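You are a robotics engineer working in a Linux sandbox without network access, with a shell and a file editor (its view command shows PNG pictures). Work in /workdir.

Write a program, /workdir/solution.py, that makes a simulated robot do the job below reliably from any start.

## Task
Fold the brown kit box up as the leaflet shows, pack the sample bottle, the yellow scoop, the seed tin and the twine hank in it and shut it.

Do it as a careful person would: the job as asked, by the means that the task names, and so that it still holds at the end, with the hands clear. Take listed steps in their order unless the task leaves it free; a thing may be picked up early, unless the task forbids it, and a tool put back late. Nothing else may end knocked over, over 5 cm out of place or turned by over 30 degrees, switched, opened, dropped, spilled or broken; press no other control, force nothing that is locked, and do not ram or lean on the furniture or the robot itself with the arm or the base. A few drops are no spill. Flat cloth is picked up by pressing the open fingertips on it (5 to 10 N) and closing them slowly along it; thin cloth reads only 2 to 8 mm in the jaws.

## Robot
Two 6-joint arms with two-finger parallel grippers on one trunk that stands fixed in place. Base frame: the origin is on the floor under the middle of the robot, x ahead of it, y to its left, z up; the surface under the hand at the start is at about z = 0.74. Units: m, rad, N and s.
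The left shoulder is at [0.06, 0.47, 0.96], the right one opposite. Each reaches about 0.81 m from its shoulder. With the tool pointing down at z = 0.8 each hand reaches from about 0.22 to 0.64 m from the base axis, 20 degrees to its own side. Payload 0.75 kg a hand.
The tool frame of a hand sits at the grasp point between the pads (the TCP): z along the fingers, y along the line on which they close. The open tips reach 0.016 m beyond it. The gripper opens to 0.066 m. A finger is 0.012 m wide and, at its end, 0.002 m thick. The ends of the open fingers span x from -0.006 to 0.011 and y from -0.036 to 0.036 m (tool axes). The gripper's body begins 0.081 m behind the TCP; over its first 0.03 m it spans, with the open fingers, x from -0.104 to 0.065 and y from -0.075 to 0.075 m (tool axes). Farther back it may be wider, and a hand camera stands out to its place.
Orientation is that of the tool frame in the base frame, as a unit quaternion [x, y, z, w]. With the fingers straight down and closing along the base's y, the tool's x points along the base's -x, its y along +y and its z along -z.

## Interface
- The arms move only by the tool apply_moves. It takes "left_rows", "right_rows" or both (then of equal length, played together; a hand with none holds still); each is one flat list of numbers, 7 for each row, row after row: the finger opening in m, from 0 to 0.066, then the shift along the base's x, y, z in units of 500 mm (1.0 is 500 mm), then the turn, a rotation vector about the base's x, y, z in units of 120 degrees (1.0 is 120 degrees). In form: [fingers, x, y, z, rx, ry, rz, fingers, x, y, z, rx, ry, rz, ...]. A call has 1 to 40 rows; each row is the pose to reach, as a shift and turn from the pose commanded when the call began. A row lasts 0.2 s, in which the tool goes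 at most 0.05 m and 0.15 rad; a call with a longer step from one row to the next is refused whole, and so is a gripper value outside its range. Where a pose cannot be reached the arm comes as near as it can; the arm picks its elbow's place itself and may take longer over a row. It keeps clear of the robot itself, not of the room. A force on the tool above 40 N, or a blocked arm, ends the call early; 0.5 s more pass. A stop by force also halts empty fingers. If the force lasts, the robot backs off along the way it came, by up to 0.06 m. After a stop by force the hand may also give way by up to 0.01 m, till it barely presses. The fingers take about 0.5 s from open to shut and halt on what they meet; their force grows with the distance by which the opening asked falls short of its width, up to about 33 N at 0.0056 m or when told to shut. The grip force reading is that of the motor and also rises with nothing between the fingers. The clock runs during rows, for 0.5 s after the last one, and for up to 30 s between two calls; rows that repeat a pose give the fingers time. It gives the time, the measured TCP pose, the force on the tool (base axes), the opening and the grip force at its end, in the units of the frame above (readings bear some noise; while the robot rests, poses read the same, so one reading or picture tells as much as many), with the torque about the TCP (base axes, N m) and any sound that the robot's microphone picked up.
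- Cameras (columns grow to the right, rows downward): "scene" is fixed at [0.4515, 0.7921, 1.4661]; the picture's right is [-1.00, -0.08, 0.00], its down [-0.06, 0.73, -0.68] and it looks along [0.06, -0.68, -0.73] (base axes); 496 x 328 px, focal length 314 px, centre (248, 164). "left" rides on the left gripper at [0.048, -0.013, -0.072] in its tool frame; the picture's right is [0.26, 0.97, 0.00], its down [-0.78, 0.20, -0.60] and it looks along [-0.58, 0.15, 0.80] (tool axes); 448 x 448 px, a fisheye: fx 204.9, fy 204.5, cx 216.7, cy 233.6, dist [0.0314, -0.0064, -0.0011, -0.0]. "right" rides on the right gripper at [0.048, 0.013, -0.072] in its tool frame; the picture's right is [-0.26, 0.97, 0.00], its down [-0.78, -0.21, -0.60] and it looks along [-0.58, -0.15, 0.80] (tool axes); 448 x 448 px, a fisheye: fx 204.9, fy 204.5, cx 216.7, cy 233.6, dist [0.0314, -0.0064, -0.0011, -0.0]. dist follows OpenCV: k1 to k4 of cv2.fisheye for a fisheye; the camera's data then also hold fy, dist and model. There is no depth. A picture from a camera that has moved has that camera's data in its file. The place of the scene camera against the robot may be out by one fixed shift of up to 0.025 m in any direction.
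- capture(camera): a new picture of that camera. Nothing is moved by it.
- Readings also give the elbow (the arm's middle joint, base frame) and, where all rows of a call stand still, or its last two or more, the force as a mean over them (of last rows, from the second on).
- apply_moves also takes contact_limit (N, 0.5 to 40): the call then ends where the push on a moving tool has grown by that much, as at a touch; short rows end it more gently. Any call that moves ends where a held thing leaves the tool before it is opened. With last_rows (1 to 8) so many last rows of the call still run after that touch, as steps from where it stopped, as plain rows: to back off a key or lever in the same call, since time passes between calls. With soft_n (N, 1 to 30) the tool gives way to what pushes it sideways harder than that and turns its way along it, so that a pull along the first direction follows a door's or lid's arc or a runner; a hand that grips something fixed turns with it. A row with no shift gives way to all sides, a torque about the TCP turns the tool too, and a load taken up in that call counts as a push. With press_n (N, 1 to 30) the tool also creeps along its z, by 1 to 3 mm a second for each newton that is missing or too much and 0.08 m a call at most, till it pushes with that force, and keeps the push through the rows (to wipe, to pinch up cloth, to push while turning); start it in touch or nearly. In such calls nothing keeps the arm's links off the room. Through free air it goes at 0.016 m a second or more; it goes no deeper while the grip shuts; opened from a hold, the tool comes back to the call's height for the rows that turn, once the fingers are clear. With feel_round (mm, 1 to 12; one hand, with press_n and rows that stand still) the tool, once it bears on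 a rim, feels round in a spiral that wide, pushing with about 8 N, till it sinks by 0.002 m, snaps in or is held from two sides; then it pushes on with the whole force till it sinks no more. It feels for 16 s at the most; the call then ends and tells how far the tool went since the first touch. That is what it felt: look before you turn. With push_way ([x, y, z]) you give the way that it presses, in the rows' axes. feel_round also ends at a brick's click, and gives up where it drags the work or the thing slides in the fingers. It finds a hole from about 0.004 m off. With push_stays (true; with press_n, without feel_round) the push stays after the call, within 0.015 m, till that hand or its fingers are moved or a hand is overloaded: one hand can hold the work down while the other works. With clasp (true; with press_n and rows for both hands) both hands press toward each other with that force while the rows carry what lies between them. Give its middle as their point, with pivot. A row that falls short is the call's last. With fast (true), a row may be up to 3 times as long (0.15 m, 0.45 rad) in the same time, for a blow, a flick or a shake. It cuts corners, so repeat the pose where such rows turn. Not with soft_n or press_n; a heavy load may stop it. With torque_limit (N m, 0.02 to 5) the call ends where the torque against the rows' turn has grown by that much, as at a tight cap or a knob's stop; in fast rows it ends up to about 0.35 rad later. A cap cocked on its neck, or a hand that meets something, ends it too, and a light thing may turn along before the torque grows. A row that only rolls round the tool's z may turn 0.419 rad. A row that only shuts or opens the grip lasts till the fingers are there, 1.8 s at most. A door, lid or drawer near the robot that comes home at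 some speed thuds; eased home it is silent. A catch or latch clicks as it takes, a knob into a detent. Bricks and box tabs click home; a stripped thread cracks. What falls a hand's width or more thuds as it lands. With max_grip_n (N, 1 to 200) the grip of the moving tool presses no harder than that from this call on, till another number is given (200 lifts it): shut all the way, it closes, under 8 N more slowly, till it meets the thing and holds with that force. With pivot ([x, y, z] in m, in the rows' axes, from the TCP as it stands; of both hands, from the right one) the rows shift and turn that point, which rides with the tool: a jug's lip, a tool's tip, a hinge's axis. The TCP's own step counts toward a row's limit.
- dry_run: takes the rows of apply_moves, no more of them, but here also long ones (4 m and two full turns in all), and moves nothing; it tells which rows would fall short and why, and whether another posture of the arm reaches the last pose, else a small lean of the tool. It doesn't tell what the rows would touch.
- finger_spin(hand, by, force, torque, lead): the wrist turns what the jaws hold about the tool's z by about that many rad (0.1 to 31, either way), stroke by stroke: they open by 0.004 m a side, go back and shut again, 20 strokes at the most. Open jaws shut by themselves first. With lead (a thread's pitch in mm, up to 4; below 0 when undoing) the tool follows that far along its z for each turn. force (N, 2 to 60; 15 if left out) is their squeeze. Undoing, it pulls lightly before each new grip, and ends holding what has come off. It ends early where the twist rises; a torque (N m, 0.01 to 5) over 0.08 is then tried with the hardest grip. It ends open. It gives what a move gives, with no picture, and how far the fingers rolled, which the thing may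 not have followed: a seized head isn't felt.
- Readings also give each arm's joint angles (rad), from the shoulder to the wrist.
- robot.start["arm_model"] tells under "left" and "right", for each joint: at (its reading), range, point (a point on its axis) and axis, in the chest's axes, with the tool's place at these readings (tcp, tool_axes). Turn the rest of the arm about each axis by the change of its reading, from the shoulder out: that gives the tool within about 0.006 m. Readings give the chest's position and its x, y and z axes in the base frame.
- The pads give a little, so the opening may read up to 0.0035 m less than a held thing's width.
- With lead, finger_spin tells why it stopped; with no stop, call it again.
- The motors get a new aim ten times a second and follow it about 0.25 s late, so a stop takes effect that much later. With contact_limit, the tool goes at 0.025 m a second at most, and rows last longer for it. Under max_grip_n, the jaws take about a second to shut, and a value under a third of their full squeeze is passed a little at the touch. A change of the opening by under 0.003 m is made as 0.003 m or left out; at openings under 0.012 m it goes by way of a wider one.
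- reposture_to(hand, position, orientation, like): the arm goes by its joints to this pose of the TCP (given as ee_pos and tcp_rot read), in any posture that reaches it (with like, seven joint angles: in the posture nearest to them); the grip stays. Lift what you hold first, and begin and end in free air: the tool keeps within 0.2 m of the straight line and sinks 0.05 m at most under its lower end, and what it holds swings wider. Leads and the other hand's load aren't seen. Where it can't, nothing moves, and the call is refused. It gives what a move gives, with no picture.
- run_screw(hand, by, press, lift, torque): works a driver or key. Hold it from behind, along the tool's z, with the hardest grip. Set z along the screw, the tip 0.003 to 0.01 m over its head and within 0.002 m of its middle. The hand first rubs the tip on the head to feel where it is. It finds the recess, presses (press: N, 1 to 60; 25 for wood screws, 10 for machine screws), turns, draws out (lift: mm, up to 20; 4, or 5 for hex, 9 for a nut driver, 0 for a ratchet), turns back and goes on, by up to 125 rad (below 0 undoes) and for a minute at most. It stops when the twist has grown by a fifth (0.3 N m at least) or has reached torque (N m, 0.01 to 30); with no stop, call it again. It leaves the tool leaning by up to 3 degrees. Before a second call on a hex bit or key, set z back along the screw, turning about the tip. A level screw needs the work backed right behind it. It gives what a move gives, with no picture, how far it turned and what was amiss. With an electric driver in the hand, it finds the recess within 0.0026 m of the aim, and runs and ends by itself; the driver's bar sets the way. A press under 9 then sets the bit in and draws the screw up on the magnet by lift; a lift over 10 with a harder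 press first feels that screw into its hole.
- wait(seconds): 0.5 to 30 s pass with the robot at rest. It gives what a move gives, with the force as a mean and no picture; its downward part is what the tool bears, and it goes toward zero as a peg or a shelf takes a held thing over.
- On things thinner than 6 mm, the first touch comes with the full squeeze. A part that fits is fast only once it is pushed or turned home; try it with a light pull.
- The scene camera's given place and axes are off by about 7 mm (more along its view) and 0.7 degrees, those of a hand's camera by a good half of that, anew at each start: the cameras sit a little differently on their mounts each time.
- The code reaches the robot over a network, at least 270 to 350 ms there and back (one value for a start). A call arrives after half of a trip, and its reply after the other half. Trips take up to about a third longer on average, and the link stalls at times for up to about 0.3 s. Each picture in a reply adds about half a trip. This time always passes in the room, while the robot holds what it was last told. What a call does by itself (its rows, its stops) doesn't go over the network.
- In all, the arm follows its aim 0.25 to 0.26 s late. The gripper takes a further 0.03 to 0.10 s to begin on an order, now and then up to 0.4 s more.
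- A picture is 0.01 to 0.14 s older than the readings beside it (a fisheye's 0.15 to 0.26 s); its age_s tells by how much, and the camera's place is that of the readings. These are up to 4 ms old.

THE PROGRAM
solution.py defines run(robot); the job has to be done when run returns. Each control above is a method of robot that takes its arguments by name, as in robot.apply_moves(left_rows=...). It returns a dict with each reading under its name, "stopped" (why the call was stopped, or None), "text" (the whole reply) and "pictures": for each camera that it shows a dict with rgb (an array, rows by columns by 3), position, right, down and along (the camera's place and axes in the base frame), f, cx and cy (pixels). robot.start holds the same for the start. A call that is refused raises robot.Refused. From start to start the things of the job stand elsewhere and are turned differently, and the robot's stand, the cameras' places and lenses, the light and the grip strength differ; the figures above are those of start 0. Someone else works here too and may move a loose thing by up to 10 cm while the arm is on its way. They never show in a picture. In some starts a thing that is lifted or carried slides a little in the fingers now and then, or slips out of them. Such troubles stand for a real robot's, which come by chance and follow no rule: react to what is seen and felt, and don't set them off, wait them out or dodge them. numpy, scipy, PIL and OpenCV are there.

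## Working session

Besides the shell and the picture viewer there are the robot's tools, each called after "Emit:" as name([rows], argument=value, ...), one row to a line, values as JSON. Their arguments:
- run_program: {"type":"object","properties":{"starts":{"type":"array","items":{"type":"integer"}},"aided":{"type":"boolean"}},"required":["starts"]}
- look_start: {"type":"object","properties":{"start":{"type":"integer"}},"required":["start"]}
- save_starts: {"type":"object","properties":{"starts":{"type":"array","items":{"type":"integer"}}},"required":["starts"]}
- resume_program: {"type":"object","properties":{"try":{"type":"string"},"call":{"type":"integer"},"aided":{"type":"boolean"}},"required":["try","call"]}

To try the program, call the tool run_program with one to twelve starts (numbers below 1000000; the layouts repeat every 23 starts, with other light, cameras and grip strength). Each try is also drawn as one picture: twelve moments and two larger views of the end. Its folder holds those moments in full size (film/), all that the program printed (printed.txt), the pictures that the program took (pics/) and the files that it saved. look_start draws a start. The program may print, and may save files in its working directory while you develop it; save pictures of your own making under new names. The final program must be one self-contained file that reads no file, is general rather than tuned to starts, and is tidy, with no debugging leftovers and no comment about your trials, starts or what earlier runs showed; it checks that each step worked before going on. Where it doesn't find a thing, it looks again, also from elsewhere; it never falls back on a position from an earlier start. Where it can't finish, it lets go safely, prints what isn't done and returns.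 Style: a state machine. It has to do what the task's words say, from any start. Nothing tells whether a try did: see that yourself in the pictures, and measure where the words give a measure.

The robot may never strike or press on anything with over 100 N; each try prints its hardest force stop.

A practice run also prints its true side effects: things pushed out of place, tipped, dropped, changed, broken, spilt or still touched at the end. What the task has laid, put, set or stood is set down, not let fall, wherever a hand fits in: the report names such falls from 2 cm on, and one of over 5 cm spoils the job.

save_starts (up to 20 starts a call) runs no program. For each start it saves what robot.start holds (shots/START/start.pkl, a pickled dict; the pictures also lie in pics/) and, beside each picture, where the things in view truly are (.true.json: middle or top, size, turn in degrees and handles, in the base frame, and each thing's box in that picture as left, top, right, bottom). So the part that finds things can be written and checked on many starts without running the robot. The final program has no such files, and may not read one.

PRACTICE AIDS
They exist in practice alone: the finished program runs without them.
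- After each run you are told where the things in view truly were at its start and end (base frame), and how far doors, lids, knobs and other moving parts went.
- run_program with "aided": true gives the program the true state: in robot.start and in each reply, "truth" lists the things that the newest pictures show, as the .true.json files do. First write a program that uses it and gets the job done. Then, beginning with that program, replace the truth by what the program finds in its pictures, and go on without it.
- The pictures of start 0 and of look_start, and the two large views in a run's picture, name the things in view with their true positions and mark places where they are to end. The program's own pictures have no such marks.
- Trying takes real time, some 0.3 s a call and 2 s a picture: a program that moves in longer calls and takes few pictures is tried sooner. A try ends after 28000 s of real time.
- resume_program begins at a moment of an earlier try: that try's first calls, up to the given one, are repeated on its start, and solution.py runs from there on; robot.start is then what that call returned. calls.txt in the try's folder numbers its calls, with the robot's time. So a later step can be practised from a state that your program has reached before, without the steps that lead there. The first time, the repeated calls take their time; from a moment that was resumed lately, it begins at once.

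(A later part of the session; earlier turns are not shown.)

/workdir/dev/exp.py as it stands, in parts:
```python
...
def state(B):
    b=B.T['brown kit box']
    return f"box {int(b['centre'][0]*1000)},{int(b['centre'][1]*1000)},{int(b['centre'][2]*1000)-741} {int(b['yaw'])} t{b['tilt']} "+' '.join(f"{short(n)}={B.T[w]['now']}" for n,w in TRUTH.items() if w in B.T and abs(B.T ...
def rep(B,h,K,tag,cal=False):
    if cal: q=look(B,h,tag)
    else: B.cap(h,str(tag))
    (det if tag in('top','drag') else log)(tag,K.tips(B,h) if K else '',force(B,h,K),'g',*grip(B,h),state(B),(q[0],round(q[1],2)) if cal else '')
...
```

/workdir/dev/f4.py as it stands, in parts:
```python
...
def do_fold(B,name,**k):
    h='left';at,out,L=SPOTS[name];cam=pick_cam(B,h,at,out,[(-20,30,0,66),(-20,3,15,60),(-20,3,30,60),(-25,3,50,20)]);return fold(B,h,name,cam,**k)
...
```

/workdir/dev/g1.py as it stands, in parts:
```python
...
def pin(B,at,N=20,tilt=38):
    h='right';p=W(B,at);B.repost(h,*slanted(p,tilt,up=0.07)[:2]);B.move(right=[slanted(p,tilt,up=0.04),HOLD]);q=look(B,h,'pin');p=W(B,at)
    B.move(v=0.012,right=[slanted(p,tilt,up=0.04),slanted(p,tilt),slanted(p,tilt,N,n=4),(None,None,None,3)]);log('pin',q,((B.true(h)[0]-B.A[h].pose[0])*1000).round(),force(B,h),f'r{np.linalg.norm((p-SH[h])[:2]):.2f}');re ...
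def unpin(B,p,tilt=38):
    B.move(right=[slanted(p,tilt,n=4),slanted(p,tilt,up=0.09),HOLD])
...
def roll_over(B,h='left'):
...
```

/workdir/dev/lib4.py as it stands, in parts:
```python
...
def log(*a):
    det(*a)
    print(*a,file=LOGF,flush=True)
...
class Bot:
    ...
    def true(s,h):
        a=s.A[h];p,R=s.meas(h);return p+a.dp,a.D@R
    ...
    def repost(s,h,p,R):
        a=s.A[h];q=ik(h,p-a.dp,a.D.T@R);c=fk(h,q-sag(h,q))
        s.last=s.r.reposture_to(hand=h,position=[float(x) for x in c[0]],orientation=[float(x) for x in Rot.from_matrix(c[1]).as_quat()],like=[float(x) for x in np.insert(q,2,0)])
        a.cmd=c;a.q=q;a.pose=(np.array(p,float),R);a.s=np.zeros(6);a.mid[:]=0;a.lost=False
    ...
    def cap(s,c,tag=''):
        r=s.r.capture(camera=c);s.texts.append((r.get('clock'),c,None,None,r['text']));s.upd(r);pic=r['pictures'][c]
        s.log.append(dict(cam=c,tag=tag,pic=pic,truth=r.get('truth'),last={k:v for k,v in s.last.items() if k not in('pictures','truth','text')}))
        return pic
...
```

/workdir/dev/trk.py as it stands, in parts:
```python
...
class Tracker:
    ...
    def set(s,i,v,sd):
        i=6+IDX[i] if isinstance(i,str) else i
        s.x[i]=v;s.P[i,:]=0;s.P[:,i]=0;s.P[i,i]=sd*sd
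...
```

```bash
cd /workdir && cat dev/f4.py && cat dev/g1.py && cat sheet.py last.sh mk.sh
```

```text
FLAT=-2.3
def kept(th): return max(0,0.63*th-8.7)
def dirn(a): return np.array([math.cos(rad(a)),math.sin(rad(a))])
class Flap:
    """A panel seen along its crease: u outward, z up, in mm."""
    def __init__(s,B,name):
        s.name=name;s.at,s.out,s.L=SPOTS[name];s.rest=(B.trk.angle('top'),B.trk.angle('inner'))
    def outline(s,th):
        a,b=s.rest;links={'inner':[(7,th/2),(39.5,th)],'front':[(43,th),(7,th+a),(0.1,th+a+b)]}.get(s.name,[(s.L,th)]);p=np.array([0,1.5]);pts=[]
        for l,a in links: pts+=[p+x*dirn(a)+1.5*dirn(a-90) for x in np.linspace(0,l,int(l)+2)];p=p+l*dirn(a)
        return np.array(pts)
    def corner(s,th): return s.outline(th)[-1]
    def kept(s,th): return 2*kept(th/2) if s.name=='inner' else kept(th)
    def gap(s,d,th,t):
        r=s.outline(th)-[-d,3];u=r@dirn(t);up=r@dirn(t+90)>-0.3;up[-1]=True
        return u[up].max()
    def lean(s,d,th,e):
        r=s.outline(min(th,110))-[-d,3];x,z=r[-1];a,b=s.outline(th)[-10]-[-d,3]
        t=math.degrees(math.atan2(z,x)-math.asin(min(e/math.hypot(x,z),1)))+max(0,th-110)*0.6
        return min(t,50,max(12,math.degrees(math.atan2(b,a))) if th>100 else 50)
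def settle(B,h):
    if np.linalg.norm(B.true(h)[0]-B.A[h].pose[0])>0.011: log('  ! off');p,R=B.A[h].pose;B.resync(h);B.move(**{h:[(p,R),HOLD]})
#        squeeze, lifts from (<2, <6, more), set for a full fold, end, need, farthest inner tip
RECIPE={'sid':(12,(28,45,58),19,140,72,26),'win':(12,(28,45,58),5,164,86,38),'fla':(17,(28,45,58),5,168,88,40),'inn':(14,(37,50,65),22,178,86,42),'fro':(18,(40,50,60),22,84,33,26)}
def fold(B,h,name,cam,N=14):
    S=Flap(B,name);at,out=S.at,S.out;K=crease(B,at,out,cam);th0=angle(B,name);P,lifts,ripe,end,need,far=RECIPE[name[:3]]
    room=lambda th:min(63.3-S.outline(min(th,90))[:,0].max(),far);high=lambda th:(62 if name=='front' else 0)+max(25,S.corner(th)[1]+12)
    D=room(th0);travel(B,h,*K.pose(-D,high(th0),FLAT,66)[:3]);look(B,h,'hover');K=crease(B,at,out,cam)
    r=K.o[:2]-SH[h][:2];line=f'{name} psi{math.degrees(math.acos(unit(r)@K.ex[:2])):.0f} r{np.linalg.norm(r):.2f}';det(line);way=[];t0=B.last['clock']
    for cycle in range(10):
        B.move(v=0.008,**{h:way+[K.pose(-D,3,FLAT,66),K.pose(-D,3,FLAT,66,N=N,n=2),(None,None,None,3)]});f0=force(B,h,K);c0=K.o.copy()
        look(B,h,'down');K=crease(B,at,out,cam);tp=K.tips(B,h);slid=(K.o-c0)@K.ex*1000;th0=angle(B,name);d=-tp[0][0];t=FLAT;line+=f' {th0:.0f}';S=Flap(B,name)
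        if abs(tp[0][1]-3)>5 or d<5:
            line+=' miss';det('  miss',tp);D=room(th0);way=[K.pose(-D,high(th0),FLAT,66,n=4)];continue
        K.o=K.o+[0,0,(tp[0][1]-3)/1000]
        xe=S.outline(min(th0,90))[:,0].max();e=S.corner(th0)[1];g=min(d+xe,63.5)+0.3;ps=[];soft=th0>=(24 if name=='inner' else 12)
        if not soft:
            for i in range(4):
                g-=3.1
                B.move(**{h:[K.pose(-d,3,t,d+xe,g,N=N,T=4),HOLD]});w,f=grip(B,h);ps.append(f)
                if f>(P-2 if th0<2 else 4): break
                t+=0.4
            d=min(d,w-xe+1+f/15)
        else: g=grip(B,h)[0]
        full=th0>ripe;line+=f" {'Z' if full else 'A' if th0<2 else 'B'}"
        top=end if full else lifts[int(th0>=2)+int(th0>=6)];th=th0-2.5*soft;up=[];off=t-S.lean(d,th0,e) if th0<60 else 0
        while th<top:
            th=min(top,th+(2.5 if th<min(th0+25,50) else 4.5 if th<70 else 7));t=S.lean(d,th,e)+off*max(0,1-(th-th0)/70) if th0<60 else min(FLAT+(th-th0),S.lean(d,th,0))
            G=S.gap(d,th,t);sq=np.interp(th,[20,60,100],[P/4.5,P/6.5,2.5])+(3 if th<65 or name=='front' else 0)
            if G-g<sq: g-=max(3.1,sq-(G-g));d-=0.5*(th<70)
            up.append((th,t,G,K.pose(-d,3,t,G,max(g,0),N=N,T=np.interp(th,[0,60,130,160],[4,5,5,1]))))
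        rows=[u[3] for u in up];ok=B.move(opts=dict(max_grip_n=P),**{h:rows[:1]+[HOLD]*int(soft)+rows[1:]+[HOLD]*int(full)});B.cap(h,name);a=(round(angle(B,name)),[round(angle(B,k)) for k in ('top','fearR','fearL')]*(name in('inner','front')),grip(B,h),force(B,h,K),K.tips(B,h)[0],round(K.tilt(B,h)));way=[];low=S.kept(top)
        line+=f'>{a[0]:.0f}'+'!'*int(a[0]<top-12)
        if ok:
            for th,t,G,_ in up[-2::-1]:
                if th<low-2: break
                if th<70 and len(way)%2==0 and th>low+8: way.append(None);continue
                if G-g>np.interp(th-low,[0,15],[4.5,5.5]): g+=max(3.1,G-g-3)
                way.append(K.pose(-d,3,t,G,g,N=N*0.65,T=min(2,(th-low)/4)))
            way=[w for w in way if w]
        else: t=K.tilt(B,h);G=grip(B,h)[0]
        way+=[K.pose(-d,3,t,G,min(66,G+5),N=N/3,n=2)]
        det(f'  {th0:.1f} I{tp[0]} s{slid:.0f} {f0}',ps,'->',top,*a,'' if ok else 'STOP')
        if full:
            G=min(66,d+max(0,S.outline(low)[:,0].max())+12);t=max(low-90,FLAT)
            B.move(opts=dict(max_grip_n=200),**{h:way+[K.pose(-d,6,t,G,n=2),K.pose(-d,max(62,S.corner(low)[1]+15+35*(name=='front')),0,G),HOLD]});look(B,h,'free');th0=angle(B,name);way=[];K=crease(B,at,out,cam);D=room(th0)
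            if th0>=need: break
            way=[K.pose(-D,max(58,high(th0)),FLAT,66,n=3)]
        else:
            B.move(opts=dict(max_grip_n=200),**{h:way+[K.pose(-d,6,max(FLAT,t-6),66,n=2),K.pose(-d,8,FLAT,66,n=2),HOLD]});settle(B,h);look(B,h,'up');K=crease(B,at,out,cam);th0=angle(B,name);D=room(th0);way=[K.pose(-D,8,FLAT,66,n=2)]
    else: B.move(**{h:way+[K.pose(-D,62,0,66)]})
    log(line,f'= {th0:.0f} in {B.last["clock"]-t0:.0f}s');return th0>=need
def hull(B):
    fr=panel_frames(B.trk.x[ANG]);return np.concatenate([np.c_[np.array(PANELS[n][3]),np.zeros(len(PANELS[n][3]))]@fr[0][k].T+fr[1][k] for k,n in enumerate(NAMES)])[:,:2]/1000
SPOTS=dict(FLAPS,front=((0,-66.5),(0,-1),46),fearR=((90,-55),None,0),fearL=((-90,-55),None,0),bearR=((90,55),None,0),bearL=((-90,55),None,0))
def ease(c,yaw,name):
    """How well the left arm works at this panel, for boxes at c turned by yaw: under 0 it cannot."""
    at,out,L=SPOTS[name];z=np.exp(1j*np.radians(yaw));p=c+z*complex(*at)/1000;u=p-complex(*SH['left'][:2]);r=abs(u)
    m=[(r-0.30)/0.09,(0.56-r)/0.07,(p.real-0.31)/0.02,(0.545-p.imag)/0.02]
    if out:
        ex=z*complex(*out);psi=np.degrees(abs(np.angle(ex/u)));e=p+ex*(L+4)/1000;w=p-ex*0.17
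        m+=[(psi-36)/25,(e.real-0.305)/0.015,(0.545-e.imag)/0.015,(0.575-abs(w-complex(*SH['left'][:2])))/0.06,(w.real-0.27)/0.03,(abs(w-complex(*SH['left'][:2]))-0.24)/0.05,(0.66-w.real)/0.03,0.3+(165-psi)/45]
        if name=='front': m+=[(125-psi)/25]
    return np.minimum(np.min(m,0),1)
def arrange(B,names,turn=True):
    c,Rb=B.frame();c0=complex(*c[:2]);y0=B.trk.x[5]
    if min(ease(c0,y0,n) for n in names[:1+(names[0]=='inner')])>(0.45 if turn else 0.15): return
    X,Y,A=np.meshgrid(np.arange(0.33,0.56,0.01),np.arange(0.16,0.52,0.01),y0+(np.arange(-175,176,5.) if turn else np.zeros(1)),indexing='ij');C=(X+1j*Y).ravel();A=A.ravel()
    H=hull(B);P=C[:,None]+np.exp(1j*np.radians(A))[:,None]*(H[:,0]+1j*H[:,1]);now=c0+np.exp(1j*rad(y0))*(H[:,0]+1j*H[:,1])
    ok=(P.imag.min(1)>min(0.14,now.imag.min() if not turn else 1))&(P.real.max(1)<0.665)&(P.real.min(1)>0.2);score=0;run=np.ones(len(C),bool)
    for i,n in enumerate(names):
        e=ease(C,A,n);run&=e>(0.55 if i else 0.1);score=score+run*((0.3+e)*(2 if i==0 else 0.6))
    score=np.where(ok,score-abs(A-y0)/300-abs(C-c0)*2,-9)
    for k in np.argsort(-score)[:600:3]:
        plan=carry_plan(B,C[k],A[k]) if turn else 1
        if plan: break
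    det('arrange',names[0],np.round(C[k],2),round(A[k]),[round(float(ease(C[k],A[k],n)),1) for n in names])
    if turn: carry(B,*plan)
    else: drag(B,'left',(0,0),(C[k].real,C[k].imag))
def carry_plan(B,to,yaw,h='left'):
    c,Rb=B.frame();c0=complex(*c[:2]);y0=B.trk.x[5];best=None;n=max(2,int(abs(yaw-y0)/12),int(abs(to-c0)/0.03));H=hull(B);H=H[:,0]+1j*H[:,1];path=[]
    for f in np.linspace(0,1,n+1):
        a=y0+(yaw-y0)*f;z=np.exp(1j*rad(a));mid=(c0+np.exp(1j*rad(y0))*0.05j)*(1-f)+(to+np.exp(1j*rad(yaw))*0.05j)*f;p=mid-z*0.05j;P=p+z*H
        if 0<f<1: p+=1j*max(0,min(0.14,(c0+np.exp(1j*rad(y0))*H).imag.min())-P.imag.min())-max(0,P.real.max()-0.665)
        path.append((np.array([p.real,p.imag,0.74]),Rz(rad(a))))
    for name in ('sideR','sideL'):
        th=angle(B,name);at,out,L=FLAPS[name];at=(at[0],25)
        if th<60: continue
        for s in (1,-1):
            pose=lambda fr,a,g,up=0,at=at,out=out,s=s,th=th:Crease(*fr,at,out,(0,s)).pose(a*math.cos(rad(th)),1.5+a*math.sin(rad(th))+up,(th-90)*0.7,g,side=0)[:3]
            qs=[ik(h,*pose(path[0],62,0)[:2])]+[ik(h,*pose(fr,20,0)[:2]) for fr in path]+[ik(h,*pose(path[-1],62,0)[:2])]
            if any(q is None for q in qs): continue
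            qs=np.unwrap(qs,axis=0);cost=abs(qs[:,5]).max()+0.3*abs(qs[0]-B.A[h].q).max()
            if (qs>HI-.1).any() or (qs<LO+.1).any() or qs[:,4].min()<0.28 or min(pose(fr,20,0)[0][0] for fr in path)<0.28: continue
            if best is None or cost<best[0]: best=(cost,pose)
    return best and (best[1],path)
def carry(B,pose,path,h='left'):
    travel(B,h,*pose(B.frame(),58,36));look(B,h,'carry');fr=B.frame()
    B.move(v=0.012,**{h:[pose(fr,20,36),pose(fr,20,0)+(3,),HOLD]});w=grip(B,h)
    B.move(v=0.02,w=0.1,**{h:[pose(fr,20,0,4)]+[pose(f,20,0,4) for f in path[1:]]+[pose(path[-1],20,0,1)+(3,),pose(path[-1],20,36,1)+(3,),pose(path[-1],60,36),HOLD]});look(B,h,'carried')
    det('  carried',w,state(B),f't={B.last["clock"]:.0f}')
def do_fold(B,name,**k):
    h='left';at,out,L=SPOTS[name];cam=pick_cam(B,h,at,out,[(-20,30,0,66),(-20,3,15,60),(-20,3,30,60),(-25,3,50,20)]);return fold(B,h,name,cam,**k)
def ear(B,name,N=15,h='left'):
    sx,sy=np.sign(SPOTS[name][0]);P=np.array([12,33.]);loc=lambda q,z:(sx*(101.5-q[0]),sy*(63.3-q[1]),z)
    path=[(-36,-8),(-24,-19),(-9,-24),(6,-23),(20,-14),(28,-2),(29,8),(28.5,14)];best=None
    for sign in (1,-1):
        qs=[ik(h,*two(B,loc(P,3),loc(q,6),sign)[:2]) for q in path]
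        if any(q is None for q in qs): continue
        cost=max(abs(q[5]) for q in qs)+10*max(abs(a-b).max()>2 for a,b in zip(qs,qs[1:]))
        if best is None or cost<best[0]: best=(cost,sign)
    sign=best[1];pose=lambda q,z,up=0,**k:two(B,loc(P,3+up),loc(q,z+up),sign,**k);t0=B.last['clock']
    travel(B,h,*pose(path[0],7,52)[:3]);look(B,h,'ear');y0=B.trk.x[5];zs=[3+np.linalg.norm(P-q)*0.07 for q in path]
    B.move(v=0.012,**{h:[pose(path[0],7,52),pose(path[0],7),pose(path[0],7,N=N,n=2)]+[pose(q,z,N=N,n=2) for q,z in zip(path[1:],zs[1:])]+[HOLD]});B.cap(h,name);a=angle(B,name),grip(B,h),force(B,h)
    B.move(**{h:[pose(path[k],zs[k],N=N,n=2) for k in (6,5)]+[pose(path[4],zs[4],N=N,n=2),pose((12,-24),7,N=4,n=2),pose((12,-24),7,3,n=2),pose((12,-24),7,60),HOLD]});look(B,h,'free')
    log(name,*a,'=',angle(B,name),f'turned {B.trk.x[5]-y0:.0f} in {B.last["clock"]-t0:.0f}s')
def slanted(p,tilt,N=0,up=0,g=0.03,n=1,turn=0):
    """The right hand leaning toward its shoulder, its tips on p."""
    u=Rz(rad(turn))@unit((p-SH['right'])*[1,1,0]);t=rad(tilt);Z=u*math.sin(t)-UP*math.cos(t);X=-u*math.cos(t)-UP*math.sin(t);R=np.array([X,np.cross(Z,X),Z]).T
    arm=R@[0.0098,0,0.016];F=np.array([0,0,-N]);return p+UP*up-arm,R,g,n,np.r_[F,np.cross(arm,F)]
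def pin(B,at,N=20,tilt=38):
    h='right';p=W(B,at);B.repost(h,*slanted(p,tilt,up=0.07)[:2]);B.move(right=[slanted(p,tilt,up=0.04),HOLD]);q=look(B,h,'pin');p=W(B,at)
    B.move(v=0.012,right=[slanted(p,tilt,up=0.04),slanted(p,tilt),slanted(p,tilt,N,n=4),(None,None,None,3)]);log('pin',q,((B.true(h)[0]-B.A[h].pose[0])*1000).round(),force(B,h),f'r{np.linalg.norm((p-SH[h])[:2]):.2f}');return p
def unpin(B,p,tilt=38):
    B.move(right=[slanted(p,tilt,n=4),slanted(p,tilt,up=0.09),HOLD])
def rolled(K,F,A,T0,s,t,N=0,sq=0,up=0,n=1,T=0):
    I=np.array([0,1.5])+43*dirn(F)+7*dirn(F+T0)+s*dirn(F+A)+1.5*dirn(F+A-90);g=(1.5-dirn(F-90)@(I-[0,1.5]))/(dirn(F-90)@dirn(t))
    return K.pose(I[0],I[1]+up,t,min(g,66),min(max(g-sq,0),66),N=N,n=n,T=T)
def push(K,u,z,t,g,H=0,n=1):
    p,R,g,n,w=K.pose(u,z,t,g,side=1,n=n);F=-K.ex*H;return p,R,g,n,np.r_[F,np.cross(K.o+K.ex*u/1000+UP*z/1000-p,F)]
def roll_over(B,h='left'):
    at,out,_=SPOTS['front'];cam=pick_cam(B,h,at,out,[(-10,75,0,60),(-25,45,-20,40),(-8,14,0,10)]);K=crease(B,at,out,cam);F=angle(B,'front');S=Flap(B,'front');T0=min(S.rest[0],90);A=sum(S.rest)
    x=S.outline(F)[:,0].max();travel(B,h,*push(K,x+7,88,0,66)[:3]);look(B,h,'roll');K=crease(B,at,out,cam);B.said={};log('roll',state(B))
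    arc=[push(K,S.outline(f)[:,0].max(),43*math.sin(rad(f))-10,0,66,np.interp(f,[F,F+15],[1,6])) for f in np.linspace(F,86,6)];T1=lambda a:max(T0,np.interp(a,[140,180],[5,85]))
    for tag,way in (('0',[push(K,x+7,43*math.sin(rad(F))-10,0,66)]+arc),('a',[push(K,4,33,-33,66,6),rolled(K,87,A,T0,34,-30,0,0,up=2,n=3,T=6)]),
        ('b',[rolled(K,88,100,T1(100),34,-20,4,0,n=3,T=5),rolled(K,89,125,T1(125),33,-10,9,1,n=4,T=4)]),('c',[rolled(K,90,150,T1(150),33,-3,8,3,n=4,T=2)]),('d',[rolled(K,90,178,T1(178),32,3,6,6,n=5,T=1)]),('e',[rolled(K,90,180,90,32,3,10,10,n=3)])):
        ok=B.move(v=0.008,**{h:way+[HOLD]});rep(B,h,K,tag)
        if not ok: break
    p,R=B.true(h);g=grip(B,h)[0]/1000+0.016;B.move(**{h:[(p,R,min(g,0.066),4),(p+UP*0.06,R),HOLD]});rep(B,h,None,'free',1);B.cap('scene')
def place(B,to,yaw):
    for i in range(3):
        y0=B.trk.x[5];d=(yaw-y0+180)%360-180
        if abs(d)<6 and abs(complex(*B.frame()[0][:2])-to)<0.015: return
        for c,a in [(to,y0+d),(to,y0+d-360*np.sign(d))]+[(complex(x,y),y0+e/2) for e in (d,d-360*np.sign(d)) for x in (0.44,0.40,0.48) for y in (0.36,0.32,0.40)]:
            plan=carry_plan(B,c,a)
            if plan: break
        carry(B,*plan)
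def job(B):
    h='left';wake(B);c,Rb=B.frame();sides=sorted(('sideR','sideL'),key=lambda n:-max(ease(complex(x,c[1]),B.trk.x[5],n)-abs(x-c[0])*3 for x in np.arange(0.35,0.5,0.01)))
    for i,n in enumerate(sides):
        arrange(B,[n],i>0)
        if not do_fold(B,n): return
    place(B,0.45+0.37j,155);log(state(B),B.last['clock']);p=pin(B,(0,222,3));ear(B,'fearR');ear(B,'fearL')
    if do_fold(B,'inner') and do_fold(B,'front'): roll_over(B)
    unpin(B,p)
import sys,glob,pickle,cv2,numpy as np,os
d=sys.argv[1] if os.path.isdir(sys.argv[1]) else sorted(glob.glob('runs/*'),key=os.path.getmtime)[-1]
L=pickle.load(open(d+'/log.pkl','rb'));sel=eval(sys.argv[2]) if len(sys.argv)>2 else range(len(L));W=int(sys.argv[3]) if len(sys.argv)>3 else 4;S=int(sys.argv[4]) if len(sys.argv)>4 else 400
ims=[]
for j in sel:
    if j>=len(L): break
    l=L[j];im=l['pic']['rgb'][...,::-1]
    im=im[::-1,::-1] if l['cam']!='scene' else im[:,84:412]
    im=cv2.resize(im,(S,S),interpolation=cv2.INTER_AREA if S<448 else cv2.INTER_CUBIC);cv2.putText(im,f"{j} {l['tag']}",(3,15),0,0.5,(0,255,0),1);ims.append(im)
while len(ims)%W: ims.append(ims[0]*0)
cv2.imwrite('v/a.png',np.vstack([np.hstack(ims[i:i+W]) for i in range(0,len(ims),W)]));print(d,len(L))
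for d in $(ls -dt /workdir/runs/*/ | head -${2:-1} | tac); do echo "== $d"; cat $d/out.txt | cut -c1-${1:-200} | sed 's/\], \[/|/; s/tips //; s/\[\[/[/; s/\]\]/]/; s/\. / /g; s/, /,/g'; done; date +%T
cat "$@" > /workdir/solution.py
```

View /workdir/start0/pics/000_scene.png

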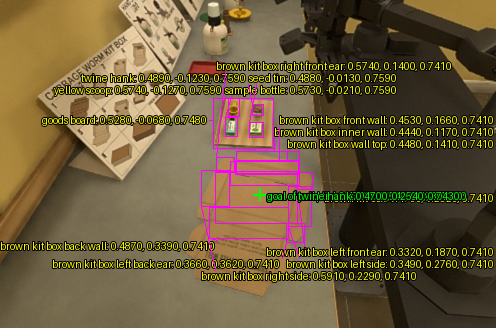

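```bash
cd /workdir && cat runs/039_start0/det.txt | cut -c1-190 | tail -42; tail -30 runs/039_start0/calls.txt | cut -c1-150; ls runs/039_start0
```

```text
mount left [-0.1 -0.4 -4.5] 1.29 0.3
top  5:2,-1,6 g 66.0 0.0 box 470,252,0 -11 t0  (224, 0.9)
sideL psi158 r0.37
  0.0 I[-17.8, 1.6] s-0 21:4,2,22 [0.6, 13.2] -> 28 28 [] (56.8, 10.1) 31:6,3,21 [-16.8, 1.5] 18 
  9.8 I[-17.9, 1.6] s-1 23:1,-0,25 [2.6, 9.7] -> 58 59 [] (50.2, 8.7) 31:5,2,21 [-15.4, 0.9] 33 
  27.5 I[-21.7, 1.9] s0 22:2,2,23 [] -> 140 141 [] (12.2, 9.6) 21:6,3,17 [-19.3, -0.4] 50 
sideL psi158 r0.37 0 A>28 10 B>59 28 Z>141 = 75 in 45s
arrange sideR (0.48+0.31j) 55 [1.0]
  carried (1.8, 32.8) box 480,309,1 54 t0 siL=74.7 t=67
sideR psi63 r0.49
  ! row 8 (left hand): the force on the tool passed its limit a 9
  0.5 I[-20.8, 0.4] s-1 5:1,-1,6 [2.4, 4.3, 13.3] -> 28 4 [] (52.8, 0.1) 16:-1,5,17 [-24.5, 5.4] 17 
  ! off
  4.0 I[-19.9, 0.1] s-1 18:1,-4,19 [6.9] -> 45 43 [] (53.2, 5.5) 19:4,4,21 [-23.5, 6.4] 26 
  17.5 I[-23.1, 0.4] s-0 16:-1,2,17 [] -> 58 60 [] (51.2, 4.7) 19:4,3,21 [-27.5, 6.1] 24 
  28.6 I[-25.9, 0.1] s-0 18:-0,-0,19 [] -> 140 145 [] (15.2, 9.4) 25:-0,-3,25 [-32.9, 5.3] 50 
sideR psi63 r0.49 0 A>4! 4 B>43 18 B>60 29 Z>145 = 77 in 59s
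  carried (1.8, 32.6) box 448,375,1 155 t0 siR=77.2 feR=-9.2 beR=-9.2 siL=74.0 t=147
box 448,375,1 155 t0  147.3
mount right [ 1.7  1.7 -2.3] 1.06 0.39
  ! right hand out of reach, approached as far as the arm can: row 9 (row 9: joint 2 at its end (1 is at the shoulder); short by 0.016 m and 0.035 rad) 12
pin (142, 0.8160919540229885) [-2. -1. -1.] 37:10,23,26 r0.71
  ! row 14 (left hand): the force on the tool passed its limit  29
fearR 5.6 (62.6, 0.1) 5:3,0,4 = 47.9 turned 0 in 13s
fearL 114.2 (26.8, 0.0) 24:-1,-1,24 = 60.4 turned -0 in 18s
inner psi65 r0.44
  0.1 I[-16.8, 0.2] s-0 18:-0,3,20 [12.6] -> 37 1 [1, 48, 60] (49.6, 0.0) 20:-2,4,23 [-21.8, 5.2] 22 
  0.0 I[-17.3, 0.2] s0 17:0,0,19 [16.2] -> 37 1 [1, 48, 60] (50.8, 0.1) 19:-3,8,24 [-21.5, 4.5] 22 
  0.2 I[-16.9, -0.5] s-0 20:4,-8,19 [16.0] -> 37 34 [18, 48, 60] (54.0, 6.3) 19:6,3,20 [-14.8, 5.6] 23 
  2.0 I[-17.4, -0.1] s0 16:0,-1,17 [12.8] -> 50 47 [28, 48, 60] (54.4, 7.3) 28:7,-2,23 [-17.4, 5.0] 31 
  11.2 I[-17.9, -0.2] s-0 15:1,3,17 [8.4] -> 65 60 [31, 48, 60] (49.2, 3.8) 26:8,-0,20 [-15.2, 4.5] 35 
  21.3 I[-20.0, -0.4] s0 15:-1,3,16 [7.6] -> 65 62 [32, 48, 60] (49.0, 1.8) 29:5,3,25 [-19.2, 4.6] 25 
  26.4 I[-20.5, -0.3] s-0 19:2,-3,20 [] -> 178 156 [28, 77, 79] (6.8, 3.8) 26:3,2,25 [-18.8, 4.7] 49 
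  ! row 19 (left hand): the force on the tool passed its limit  24
  84.7 I[-41.9, 0.1] s-0 20:-3,10,19 [] -> 178 103 [27, 80, 74] (47.6, 13.5) 5:-2,2,6 [-50.6, 4.2] 50 STOP
  85.2 I[-46.2, 1.0] s-0 16:2,-6,16 [] -> 178 85 [19, 66, 66] (43.4, 12.0) 25:7,10,26 [-57.1, 6.0] 27 
  ! row 7 (left hand): the force on the tool passed its limit a 26
  ! row 22 (left hand): the force on the tool passed its limit  27
  71.6 I[-36.6, 3.3] s-7 18:-0,-3,19 [] -> 178 81 [19, 80, 79] (44.4, 10.1) 5:-2,2,7 [-48.6, 5.1] 50 STOP
inner psi65 r0.44 0 A>1! 0 A>1! 0 A>34 2 B>47 11 B>60 21 B>62 26 Z>156! 85 Z>103! 85 Z>85! 72 Z>81! = 82 in 145s
  ! right hand out of reach, approached as far as the arm can: row 8 (row 8: the arm is stretched; short by 0.023 m and 0.0 rad) 10
130 266.9 s apply_moves
131 267.2 s capture
132 271.6 s apply_moves
133 271.9 s capture
134 274.6 s apply_moves
135 274.9 s capture
136 283.3 s apply_moves
137 283.6 s capture
138 289.3 s apply_moves
139 289.6 s capture
140 293.9 s apply_moves
141 294.2 s capture
142 299.3 s apply_moves
143 299.6 s capture
144 303.6 s apply_moves
145 303.9 s capture
146 308.1 s apply_moves
147 308.4 s capture
148 314.5 s apply_moves
149 314.8 s capture
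150 317.0 s apply_moves
151 317.3 s capture
152 322.6 s apply_moves
153 322.9 s capture
154 328.5 s apply_moves
155 328.8 s capture
156 332.8 s apply_moves
157 333.0 s capture
158 335.1 s apply_moves
159 337.5 s apply_moves
calls.pkl
calls.txt
det.txt
film
film.png
log.pkl
out.txt
pics
printed.txt
solution.py
texts.pkl
```

```bash
cd /workdir && cat > dev/g2.py <<'EOF'
def job(B):
    h='left';B.cap('scene');p,R=B.true(h);B.repost(h,np.array([0.45,0.36,0.92]),R);rep(B,h,None,'top',1);log(state(B))
    if do_fold(B,'front',N=12):
        p=pin(B,(0,250,3),N=13);roll_over(B);unpin(B,p)
EOF
bash mk.sh dev/lib4.py dev/trk.py dev/exp.py dev/f4.py dev/g1.py dev/g2.py
```

```text
(no output)
```

Emit:
resume_program(try="039_start0", call=159, aided=true)

```text
start 0: the program ran to its end; ended at 389 s after 29 calls; force stops 6, the hardest at 51 N; side effects: none; picture: runs/040_start0/film.png
truly, at the start (base frame, m): brown kit box middle [0.47, 0.252, 0.741], turned -11.0 degrees; sample bottle middle [0.573, -0.021, 0.759], turned -90.0 degrees; brown kit box inside top [0.47, 0.254, 0.743], turned -11.0 degrees; yellow scoop middle [0.574, -0.127, 0.759], turned -90.0 degrees; seed tin middle [0.488, -0.013, 0.759], turned -90.0 degrees; twine hank middle [0.489, -0.123, 0.759], turned -90.0 degrees; brown kit box left front ear middle [0.332, 0.187, 0.741], turned to -0.0 degrees (shut 90.0, open 0.0); brown kit box left side middle [0.349, 0.276, 0.741], turned to 0.0 degrees (shut 90.0, open 0.0); brown kit box wall top middle [0.448, 0.141, 0.741], turned to -0.0 degrees (shut 90.0, open 0.0); brown kit box inner wall middle [0.444, 0.117, 0.741], turned to -0.0 degrees (shut 90.0, open 0.0); brown kit box front wall middle [0.453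, 0.166, 0.741], turned to -0.0 degrees (shut 90.0, open 0.0); goods board middle [0.528, -0.068, 0.748], turned -90.0 degrees; brown kit box left back ear middle [0.366, 0.362, 0.741], turned to 0.0 degrees (shut 90.0, open 0.0); brown kit box back wall middle [0.487, 0.339, 0.741], turned to -0.0 degrees (shut 90.0, open 0.0); brown kit box right front ear middle [0.574, 0.14, 0.741], turned to -0.0 degrees (shut 90.0, open 0.0); brown kit box right side middle [0.591, 0.229, 0.741], turned to 0.0 degrees (shut 90.0, open 0.0)
truly, at the end (base frame, m): brown kit box middle [0.439, 0.335, 0.742], turned 156.0 degrees; sample bottle middle [0.573, -0.021, 0.759], turned -90.0 degrees; brown kit box inside top [0.438, 0.334, 0.743], turned 156.0 degrees; yellow scoop middle [0.574, -0.127, 0.759], turned -90.0 degrees; seed tin middle [0.488, -0.013, 0.759], turned -90.0 degrees; twine hank middle [0.489, -0.123, 0.759], turned -90.0 degrees; brown kit box inner wall middle [0.475, 0.417, 0.798], turned to 69.3 degrees (shut 90.0, open 0.0); brown kit box wall top middle [0.479, 0.424, 0.776], turned to -0.5 degrees (shut 90.0, open 0.0); brown kit box front wall middle [0.472, 0.409, 0.758], turned to 48.7 degrees (shut 90.0, open 0.0); brown kit box left front ear middle [0.545, 0.366, 0.77], turned to 71.4 degrees (shut 90.0, open 0.0); brown kit box right front ear middle [0.392, 0.435, 0.77], turned to 72.1 degrees (shut 90.0, open 0.0); brown kit box left side middle [0.538, 0.291, 0.762], turned to 71.1 degrees (shut 90.0, open 0.0); brown kit box lid flap middle [0.336, 0.107, 0.742], turned to 0.1 degrees (shut 90.0, open 0.0); brown kit box right side middle [0.34, 0.38, 0.762], turned to 72.1 degrees (shut 90.0, open 0.0); brown kit box lid middle [0.368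, 0.179, 0.742], turned to -0.4 degrees (shut 90.0, open 0.0); brown kit box back wall middle [0.402, 0.255, 0.742], turned to 0.2 degrees (shut 90.0, open 0.0)
truly, parts that move: brown kit box left front ear turns from 90 (shut) to 0 (open) degrees: -0 at the start, -14.4 to 114.2 on the way, 71.4 at the end; brown kit box left side turns from 90 (shut) to 0 (open) degrees: 0 at the start, 0 to 141.4 on the way, 71.1 at the end; brown kit box wall top turns from 90 (shut) to 0 (open) degrees: -0 at the start, -12.7 to 32.3 on the way, -0.5 at the end; brown kit box inner wall turns from 90 (shut) to 0 (open) degrees: -0 at the start, -0.4 to 127.3 on the way, 69.3 at the end; brown kit box front wall turns from 90 (shut) to 0 (open) degrees: -0 at the start, -0.1 to 92.7 on the way, 48.7 at the end; brown kit box left back ear turns from 90 (shut) to 0 (open) degrees: 0 at the start, -14.3 to 0.3 on the way, 0.2 at the end; brown kit box back wall turns from 90 (shut) to 0 (open) degrees: -0 at the start, -0.1 to 1.4 on the way, 0.2 at the end; brown kit box right front ear turns from 90 (shut) to 0 (open) degrees: -0 at the start, -23.2 to 107.8 on the way, 72.1 at the end
```

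```bash
cd /workdir && cat runs/040_start0/det.txt | cut -c1-200; python3 sheet.py runs/040_start0 "range(3,15)" 4 380
```

```text
mount left [-1.6  1.7 -2.8] 1.32 0.28
top  9:-4,1,-7 g 65.8 0.0 box 439,337,1 156 t0 fro=40.1 top=15.6 inn=66.7 siR=65.1 feR=60.5 siL=65.1 feL=60.5 (197, 0.89)
box 439,337,1 156 t0 
front psi76 r0.41
  40.1 I[-22.8, 3.2] s-0 23:1,-2,24 [] -> 84 93 [15, 108, 109] (34.0, 0.0) 22:-0,0,22 [-26.4, 5.2] 23 
front psi76 r0.41 40 Z>93 = 47 in 15s
mount right [ 1.6  1.2 -2.6] 1.11 0.41
pin (142, 0.8658536585365854) [-0. -1. -3.] 18:4,5,18 r0.64
roll box 439,337,1 156 t0 fro=46.7 top=14.6 inn=54.9 siR=68.8 feR=68.4 beR=-9.1 siL=67.3 feL=67.3
0 [[-65.6, 35.4], [-0.4, 35.4]] 7:5,0,3 g 65.2 2.2 box 439,337,2 156 t1 fro=88.6 top=11.2 inn=54.8 bac=1.4 siR=66.4 feR=99.8 siL=65.6 feL=100.5 
a [[-35.0, 70.1], [3.0, 48.0]] 8:7,4,0 g 44.0 28.0 box 440,335,7 155 t4 fro=80.8 top=-12.7 inn=86.9 lid=1.8 siR=69.3 feR=85.8 siL=68.0 feL=86.5 
b [[-42.5, 50.5], [-1.6, 43.0]] 37:0,5,40 g 41.6 30.8 box 440,335,0 155 t0 fro=92.0 top=-9.1 inn=85.7 siR=71.3 feR=102.8 siL=70.5 feL=104.6 
  ! row 5 (left hand): the force on the tool passed its limit a 6
c [[-35.1, 45.8], [4.6, 43.0]] 6:2,7,-0 g 39.8 31.9 box 440,335,1 156 t0 fro=83.5 top=-1.4 inn=83.7 siR=72.1 feR=91.2 siL=71.1 feL=93.5 
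free  8:-1,0,0 g 56.0 0.0 box 439,335,1 156 t0 fro=48.8 inn=69.3 feR=72.2 feL=71.4 (146, 0.83)
runs/040_start0 14
```

View /workdir/v/a.png

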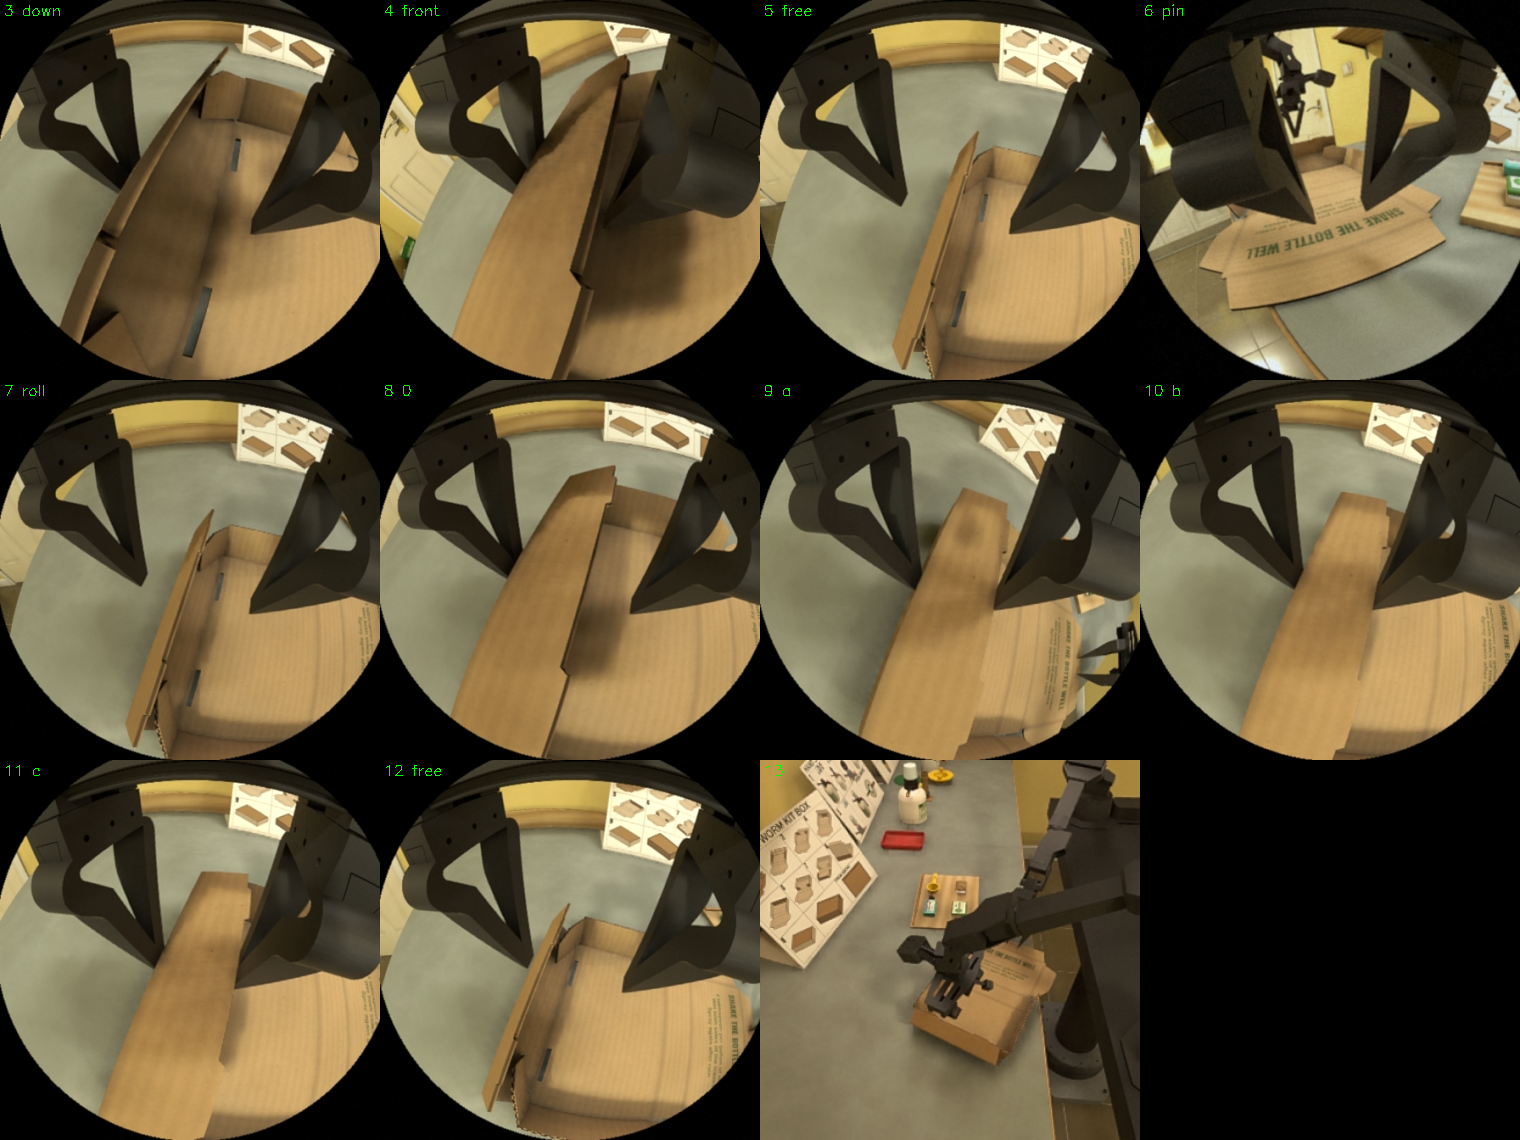

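```bash
cd /workdir
python3 -c "
import mujoco;print(mujoco.__version__)
import os
for g in ('egl','osmesa','glfw'):
    print(g,os.system(f'MUJOCO_GL={g} python3 -c \"import mujoco;m=mujoco.MjModel.from_xml_string(\\\"<mujoco/>\\\");r=mujoco.Renderer(m,64,64)\" 2>/dev/null'))
"; which gcc cc g++ clang; python3 -c "import numba" ; nproc; free -g | head -2; python3 - <<'EOF'
import pickle
L=pickle.load(open('/workdir/runs/040_start0/log.pkl','rb'))
for t in L[-1]['truth']: print(t)
T=pickle.load(open('/workdir/runs/040_start0/texts.pkl','rb'))
print(T[8][-1])
EOF
```

```text
3.10.0
egl 256
osmesa 256
glfw 256
2
               total        used        free      shared  buff/cache   available
Mem:               3           0           3           0           0           3
{'name': 'brown kit box', 'centre': [0.439, 0.335, 0.742], 'size': [0.203, 0.133, 0.003], 'yaw': 156.0, 'tilt': 0, 'foot_top_z': [0.74, 0.743]}
{'name': 'sample bottle', 'centre': [0.573, -0.021, 0.759], 'size': [0.079, 0.036, 0.019], 'yaw': -90.0, 'tilt': 0, 'foot_top_z': [0.75, 0.769]}
{'name': 'brown kit box inside', 'top': [0.438, 0.334, 0.743], 'size': [0.176, 0.096], 'yaw': 156.0}
{'name': 'yellow scoop', 'centre': [0.574, -0.127, 0.759], 'size': [0.088, 0.04, 0.019], 'yaw': -90.0, 'tilt': 0, 'foot_top_z': [0.75, 0.769]}
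{'name': 'seed tin', 'centre': [0.488, -0.013, 0.759], 'size': [0.06, 0.044, 0.018], 'yaw': -90.0, 'tilt': 0, 'foot_top_z': [0.75, 0.768]}
{'name': 'twine hank', 'centre': [0.489, -0.123, 0.759], 'size': [0.062, 0.035, 0.018], 'yaw': -90.0, 'tilt': 0, 'foot_top_z': [0.75, 0.768]}
{'name': 'brown kit box lid flap', 'centre': [0.336, 0.107, 0.742], 'handles': [[0.332, 0.098, 0.742]], 'moves': 'turns', 'axis': [-0.91, 0.41, 0.0], 'pivot': [0.343, 0.123, 0.741], 'now': 0.2, 'shut_open': [90.0, 0.0]}
{'name': 'brown kit box inner wall', 'centre': [0.475, 0.417, 0.798], 'handles': [[0.473, 0.411, 0.809]], 'moves': 'turns', 'axis': [0.91, -0.41, 0.0], 'pivot': [0.479, 0.426, 0.779], 'now': 69.3, 'shut_open': [90.0, 0.0]}
{'name': 'brown kit box lid', 'centre': [0.368, 0.179, 0.742], 'moves': 'turns', 'axis': [-0.91, 0.41, 0.0], 'pivot': [0.394, 0.235, 0.742], 'now': -0.4, 'shut_open': [90.0, 0.0]}
{'name': 'brown kit box wall top', 'centre': [0.479, 0.424, 0.776], 'moves': 'turns', 'axis': [0.91, -0.41, 0.0], 'pivot': [0.478, 0.422, 0.774], 'now': -0.5, 'shut_open': [90.0, 0.0]}
{'name': 'brown kit box front wall', 'centre': [0.472, 0.409, 0.758], 'moves': 'turns', 'axis': [0.91, -0.41, 0.0], 'pivot': [0.466, 0.396, 0.741], 'now': 48.7, 'shut_open': [90.0, 0.0]}
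{'name': 'brown kit box left front ear', 'centre': [0.545, 0.366, 0.77], 'handles': [[0.528, 0.381, 0.768]], 'moves': 'turns', 'axis': [0.3, -0.13, 0.95], 'pivot': [0.564, 0.348, 0.763], 'now': 71.4, 'shut_open': [90.0, 0.0]}
{'name': 'brown kit box right front ear', 'centre': [0.392, 0.435, 0.77], 'handles': [[0.413, 0.432, 0.772]], 'moves': 'turns', 'axis': [0.28, -0.13, -0.95], 'pivot': [0.366, 0.437, 0.763], 'now': 72.2, 'shut_open': [90.0, 0.0]}
{'name': 'brown kit box left lid wing', 'centre': [0.47, 0.13, 0.742], 'handles': [[0.476, 0.117, 0.742]], 'moves': 'turns', 'axis': [-0.41, -0.91, 0.0], 'pivot': [0.457, 0.139, 0.742], 'now': 0.2, 'shut_open': [90.0, 0.0]}
{'name': 'brown kit box right lid wing', 'centre': [0.264, 0.223, 0.742], 'handles': [[0.25, 0.219, 0.742]], 'moves': 'turns', 'axis': [0.41, 0.91, 0.0], 'pivot': [0.28, 0.219, 0.742], 'now': 0.2, 'shut_open': [90.0, 0.0]}
{'name': 'brown kit box left side', 'centre': [0.538, 0.291, 0.762], 'moves': 'turns', 'axis': [-0.41, -0.91, 0.0], 'pivot': [0.531, 0.294, 0.742], 'now': 71.1, 'shut_open': [90.0, 0.0]}
clock: 357.4
left_ee_pos: [0.4767, 0.4056, 0.8443]
left_tcp_rot: [0.237, 0.971, 0.02, -0.001]
left_contact_force: [-2.1, 0.1, -9.9]
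left_mean force: [-1.75, 0.88, -7.71]
left_moment: [-0.15, -0.42, 0.0]
left_gripper_width: 0.0644
left_grasp_force: 0.0
left_joint angles: [0.173, 0.405, 0.0, 1.761, -0.047, 0.974, -0.281]
left_elbow: [0.2299, 0.4398, 1.2118]
right_ee_pos: [0.3659, 0.2153, 0.9525]
right_tcp_rot: [-0.509, 0.744, 0.228, 0.369]
right_contact_force: [-2.1, -2.9, 2.1]
right_mean force: [-1.52, -2.95, 2.44]
right_moment: [0.24, -0.21, -0.01]
right_gripper_width: 0.0296
right_grasp_force: 0.0
right_joint angles: [1.15, 1.173, 0.0, 0.211, 0.003, 0.862, -0.051]
right_elbow: [0.182, -0.1961, 1.021]
left joints allow a turn about the tool's z of: [2.793, -3.316]
chest position: [0.0002, 0.0, 0.9601]
chest axes: [[1.0, 0.0, 0.0], [0.0, 1.0, 0.0], [0.0, 0.0, 1.0]]
stops so far: 5, the hardest at 40 Nsh: line 1: mujoco/: No such file or directory
sh: line 1: mujoco/: No such file or directory
sh: line 1: mujoco/: No such file or directory
which: no gcc in (/usr/local/sbin:/usr/local/bin:/usr/sbin:/usr/bin:/sbin:/bin)
which: no cc in (/usr/local/sbin:/usr/local/bin:/usr/sbin:/usr/bin:/sbin:/bin)
which: no g++ in (/usr/local/sbin:/usr/local/bin:/usr/sbin:/usr/bin:/sbin:/bin)
which: no clang in (/usr/local/sbin:/usr/local/bin:/usr/sbin:/usr/bin:/sbin:/bin)
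Traceback (most recent call last):
  File "<string>", line 1, in <module>
    import numba
ModuleNotFoundError: No module named 'numba'
```

```bash
cd /workdir && cat > /tmp/gl.py <<'EOF'
import mujoco
m=mujoco.MjModel.from_xml_string('<mujoco/>');r=mujoco.Renderer(m,64,64);print('ok')
EOF
for g in egl osmesa; do MUJOCO_GL=$g python3 /tmp/gl.py 2>&1 | tail -1; done
```

```text
AttributeError: 'NoneType' object has no attribute 'eglQueryString'
AttributeError: 'NoneType' object has no attribute 'glGetError'
```

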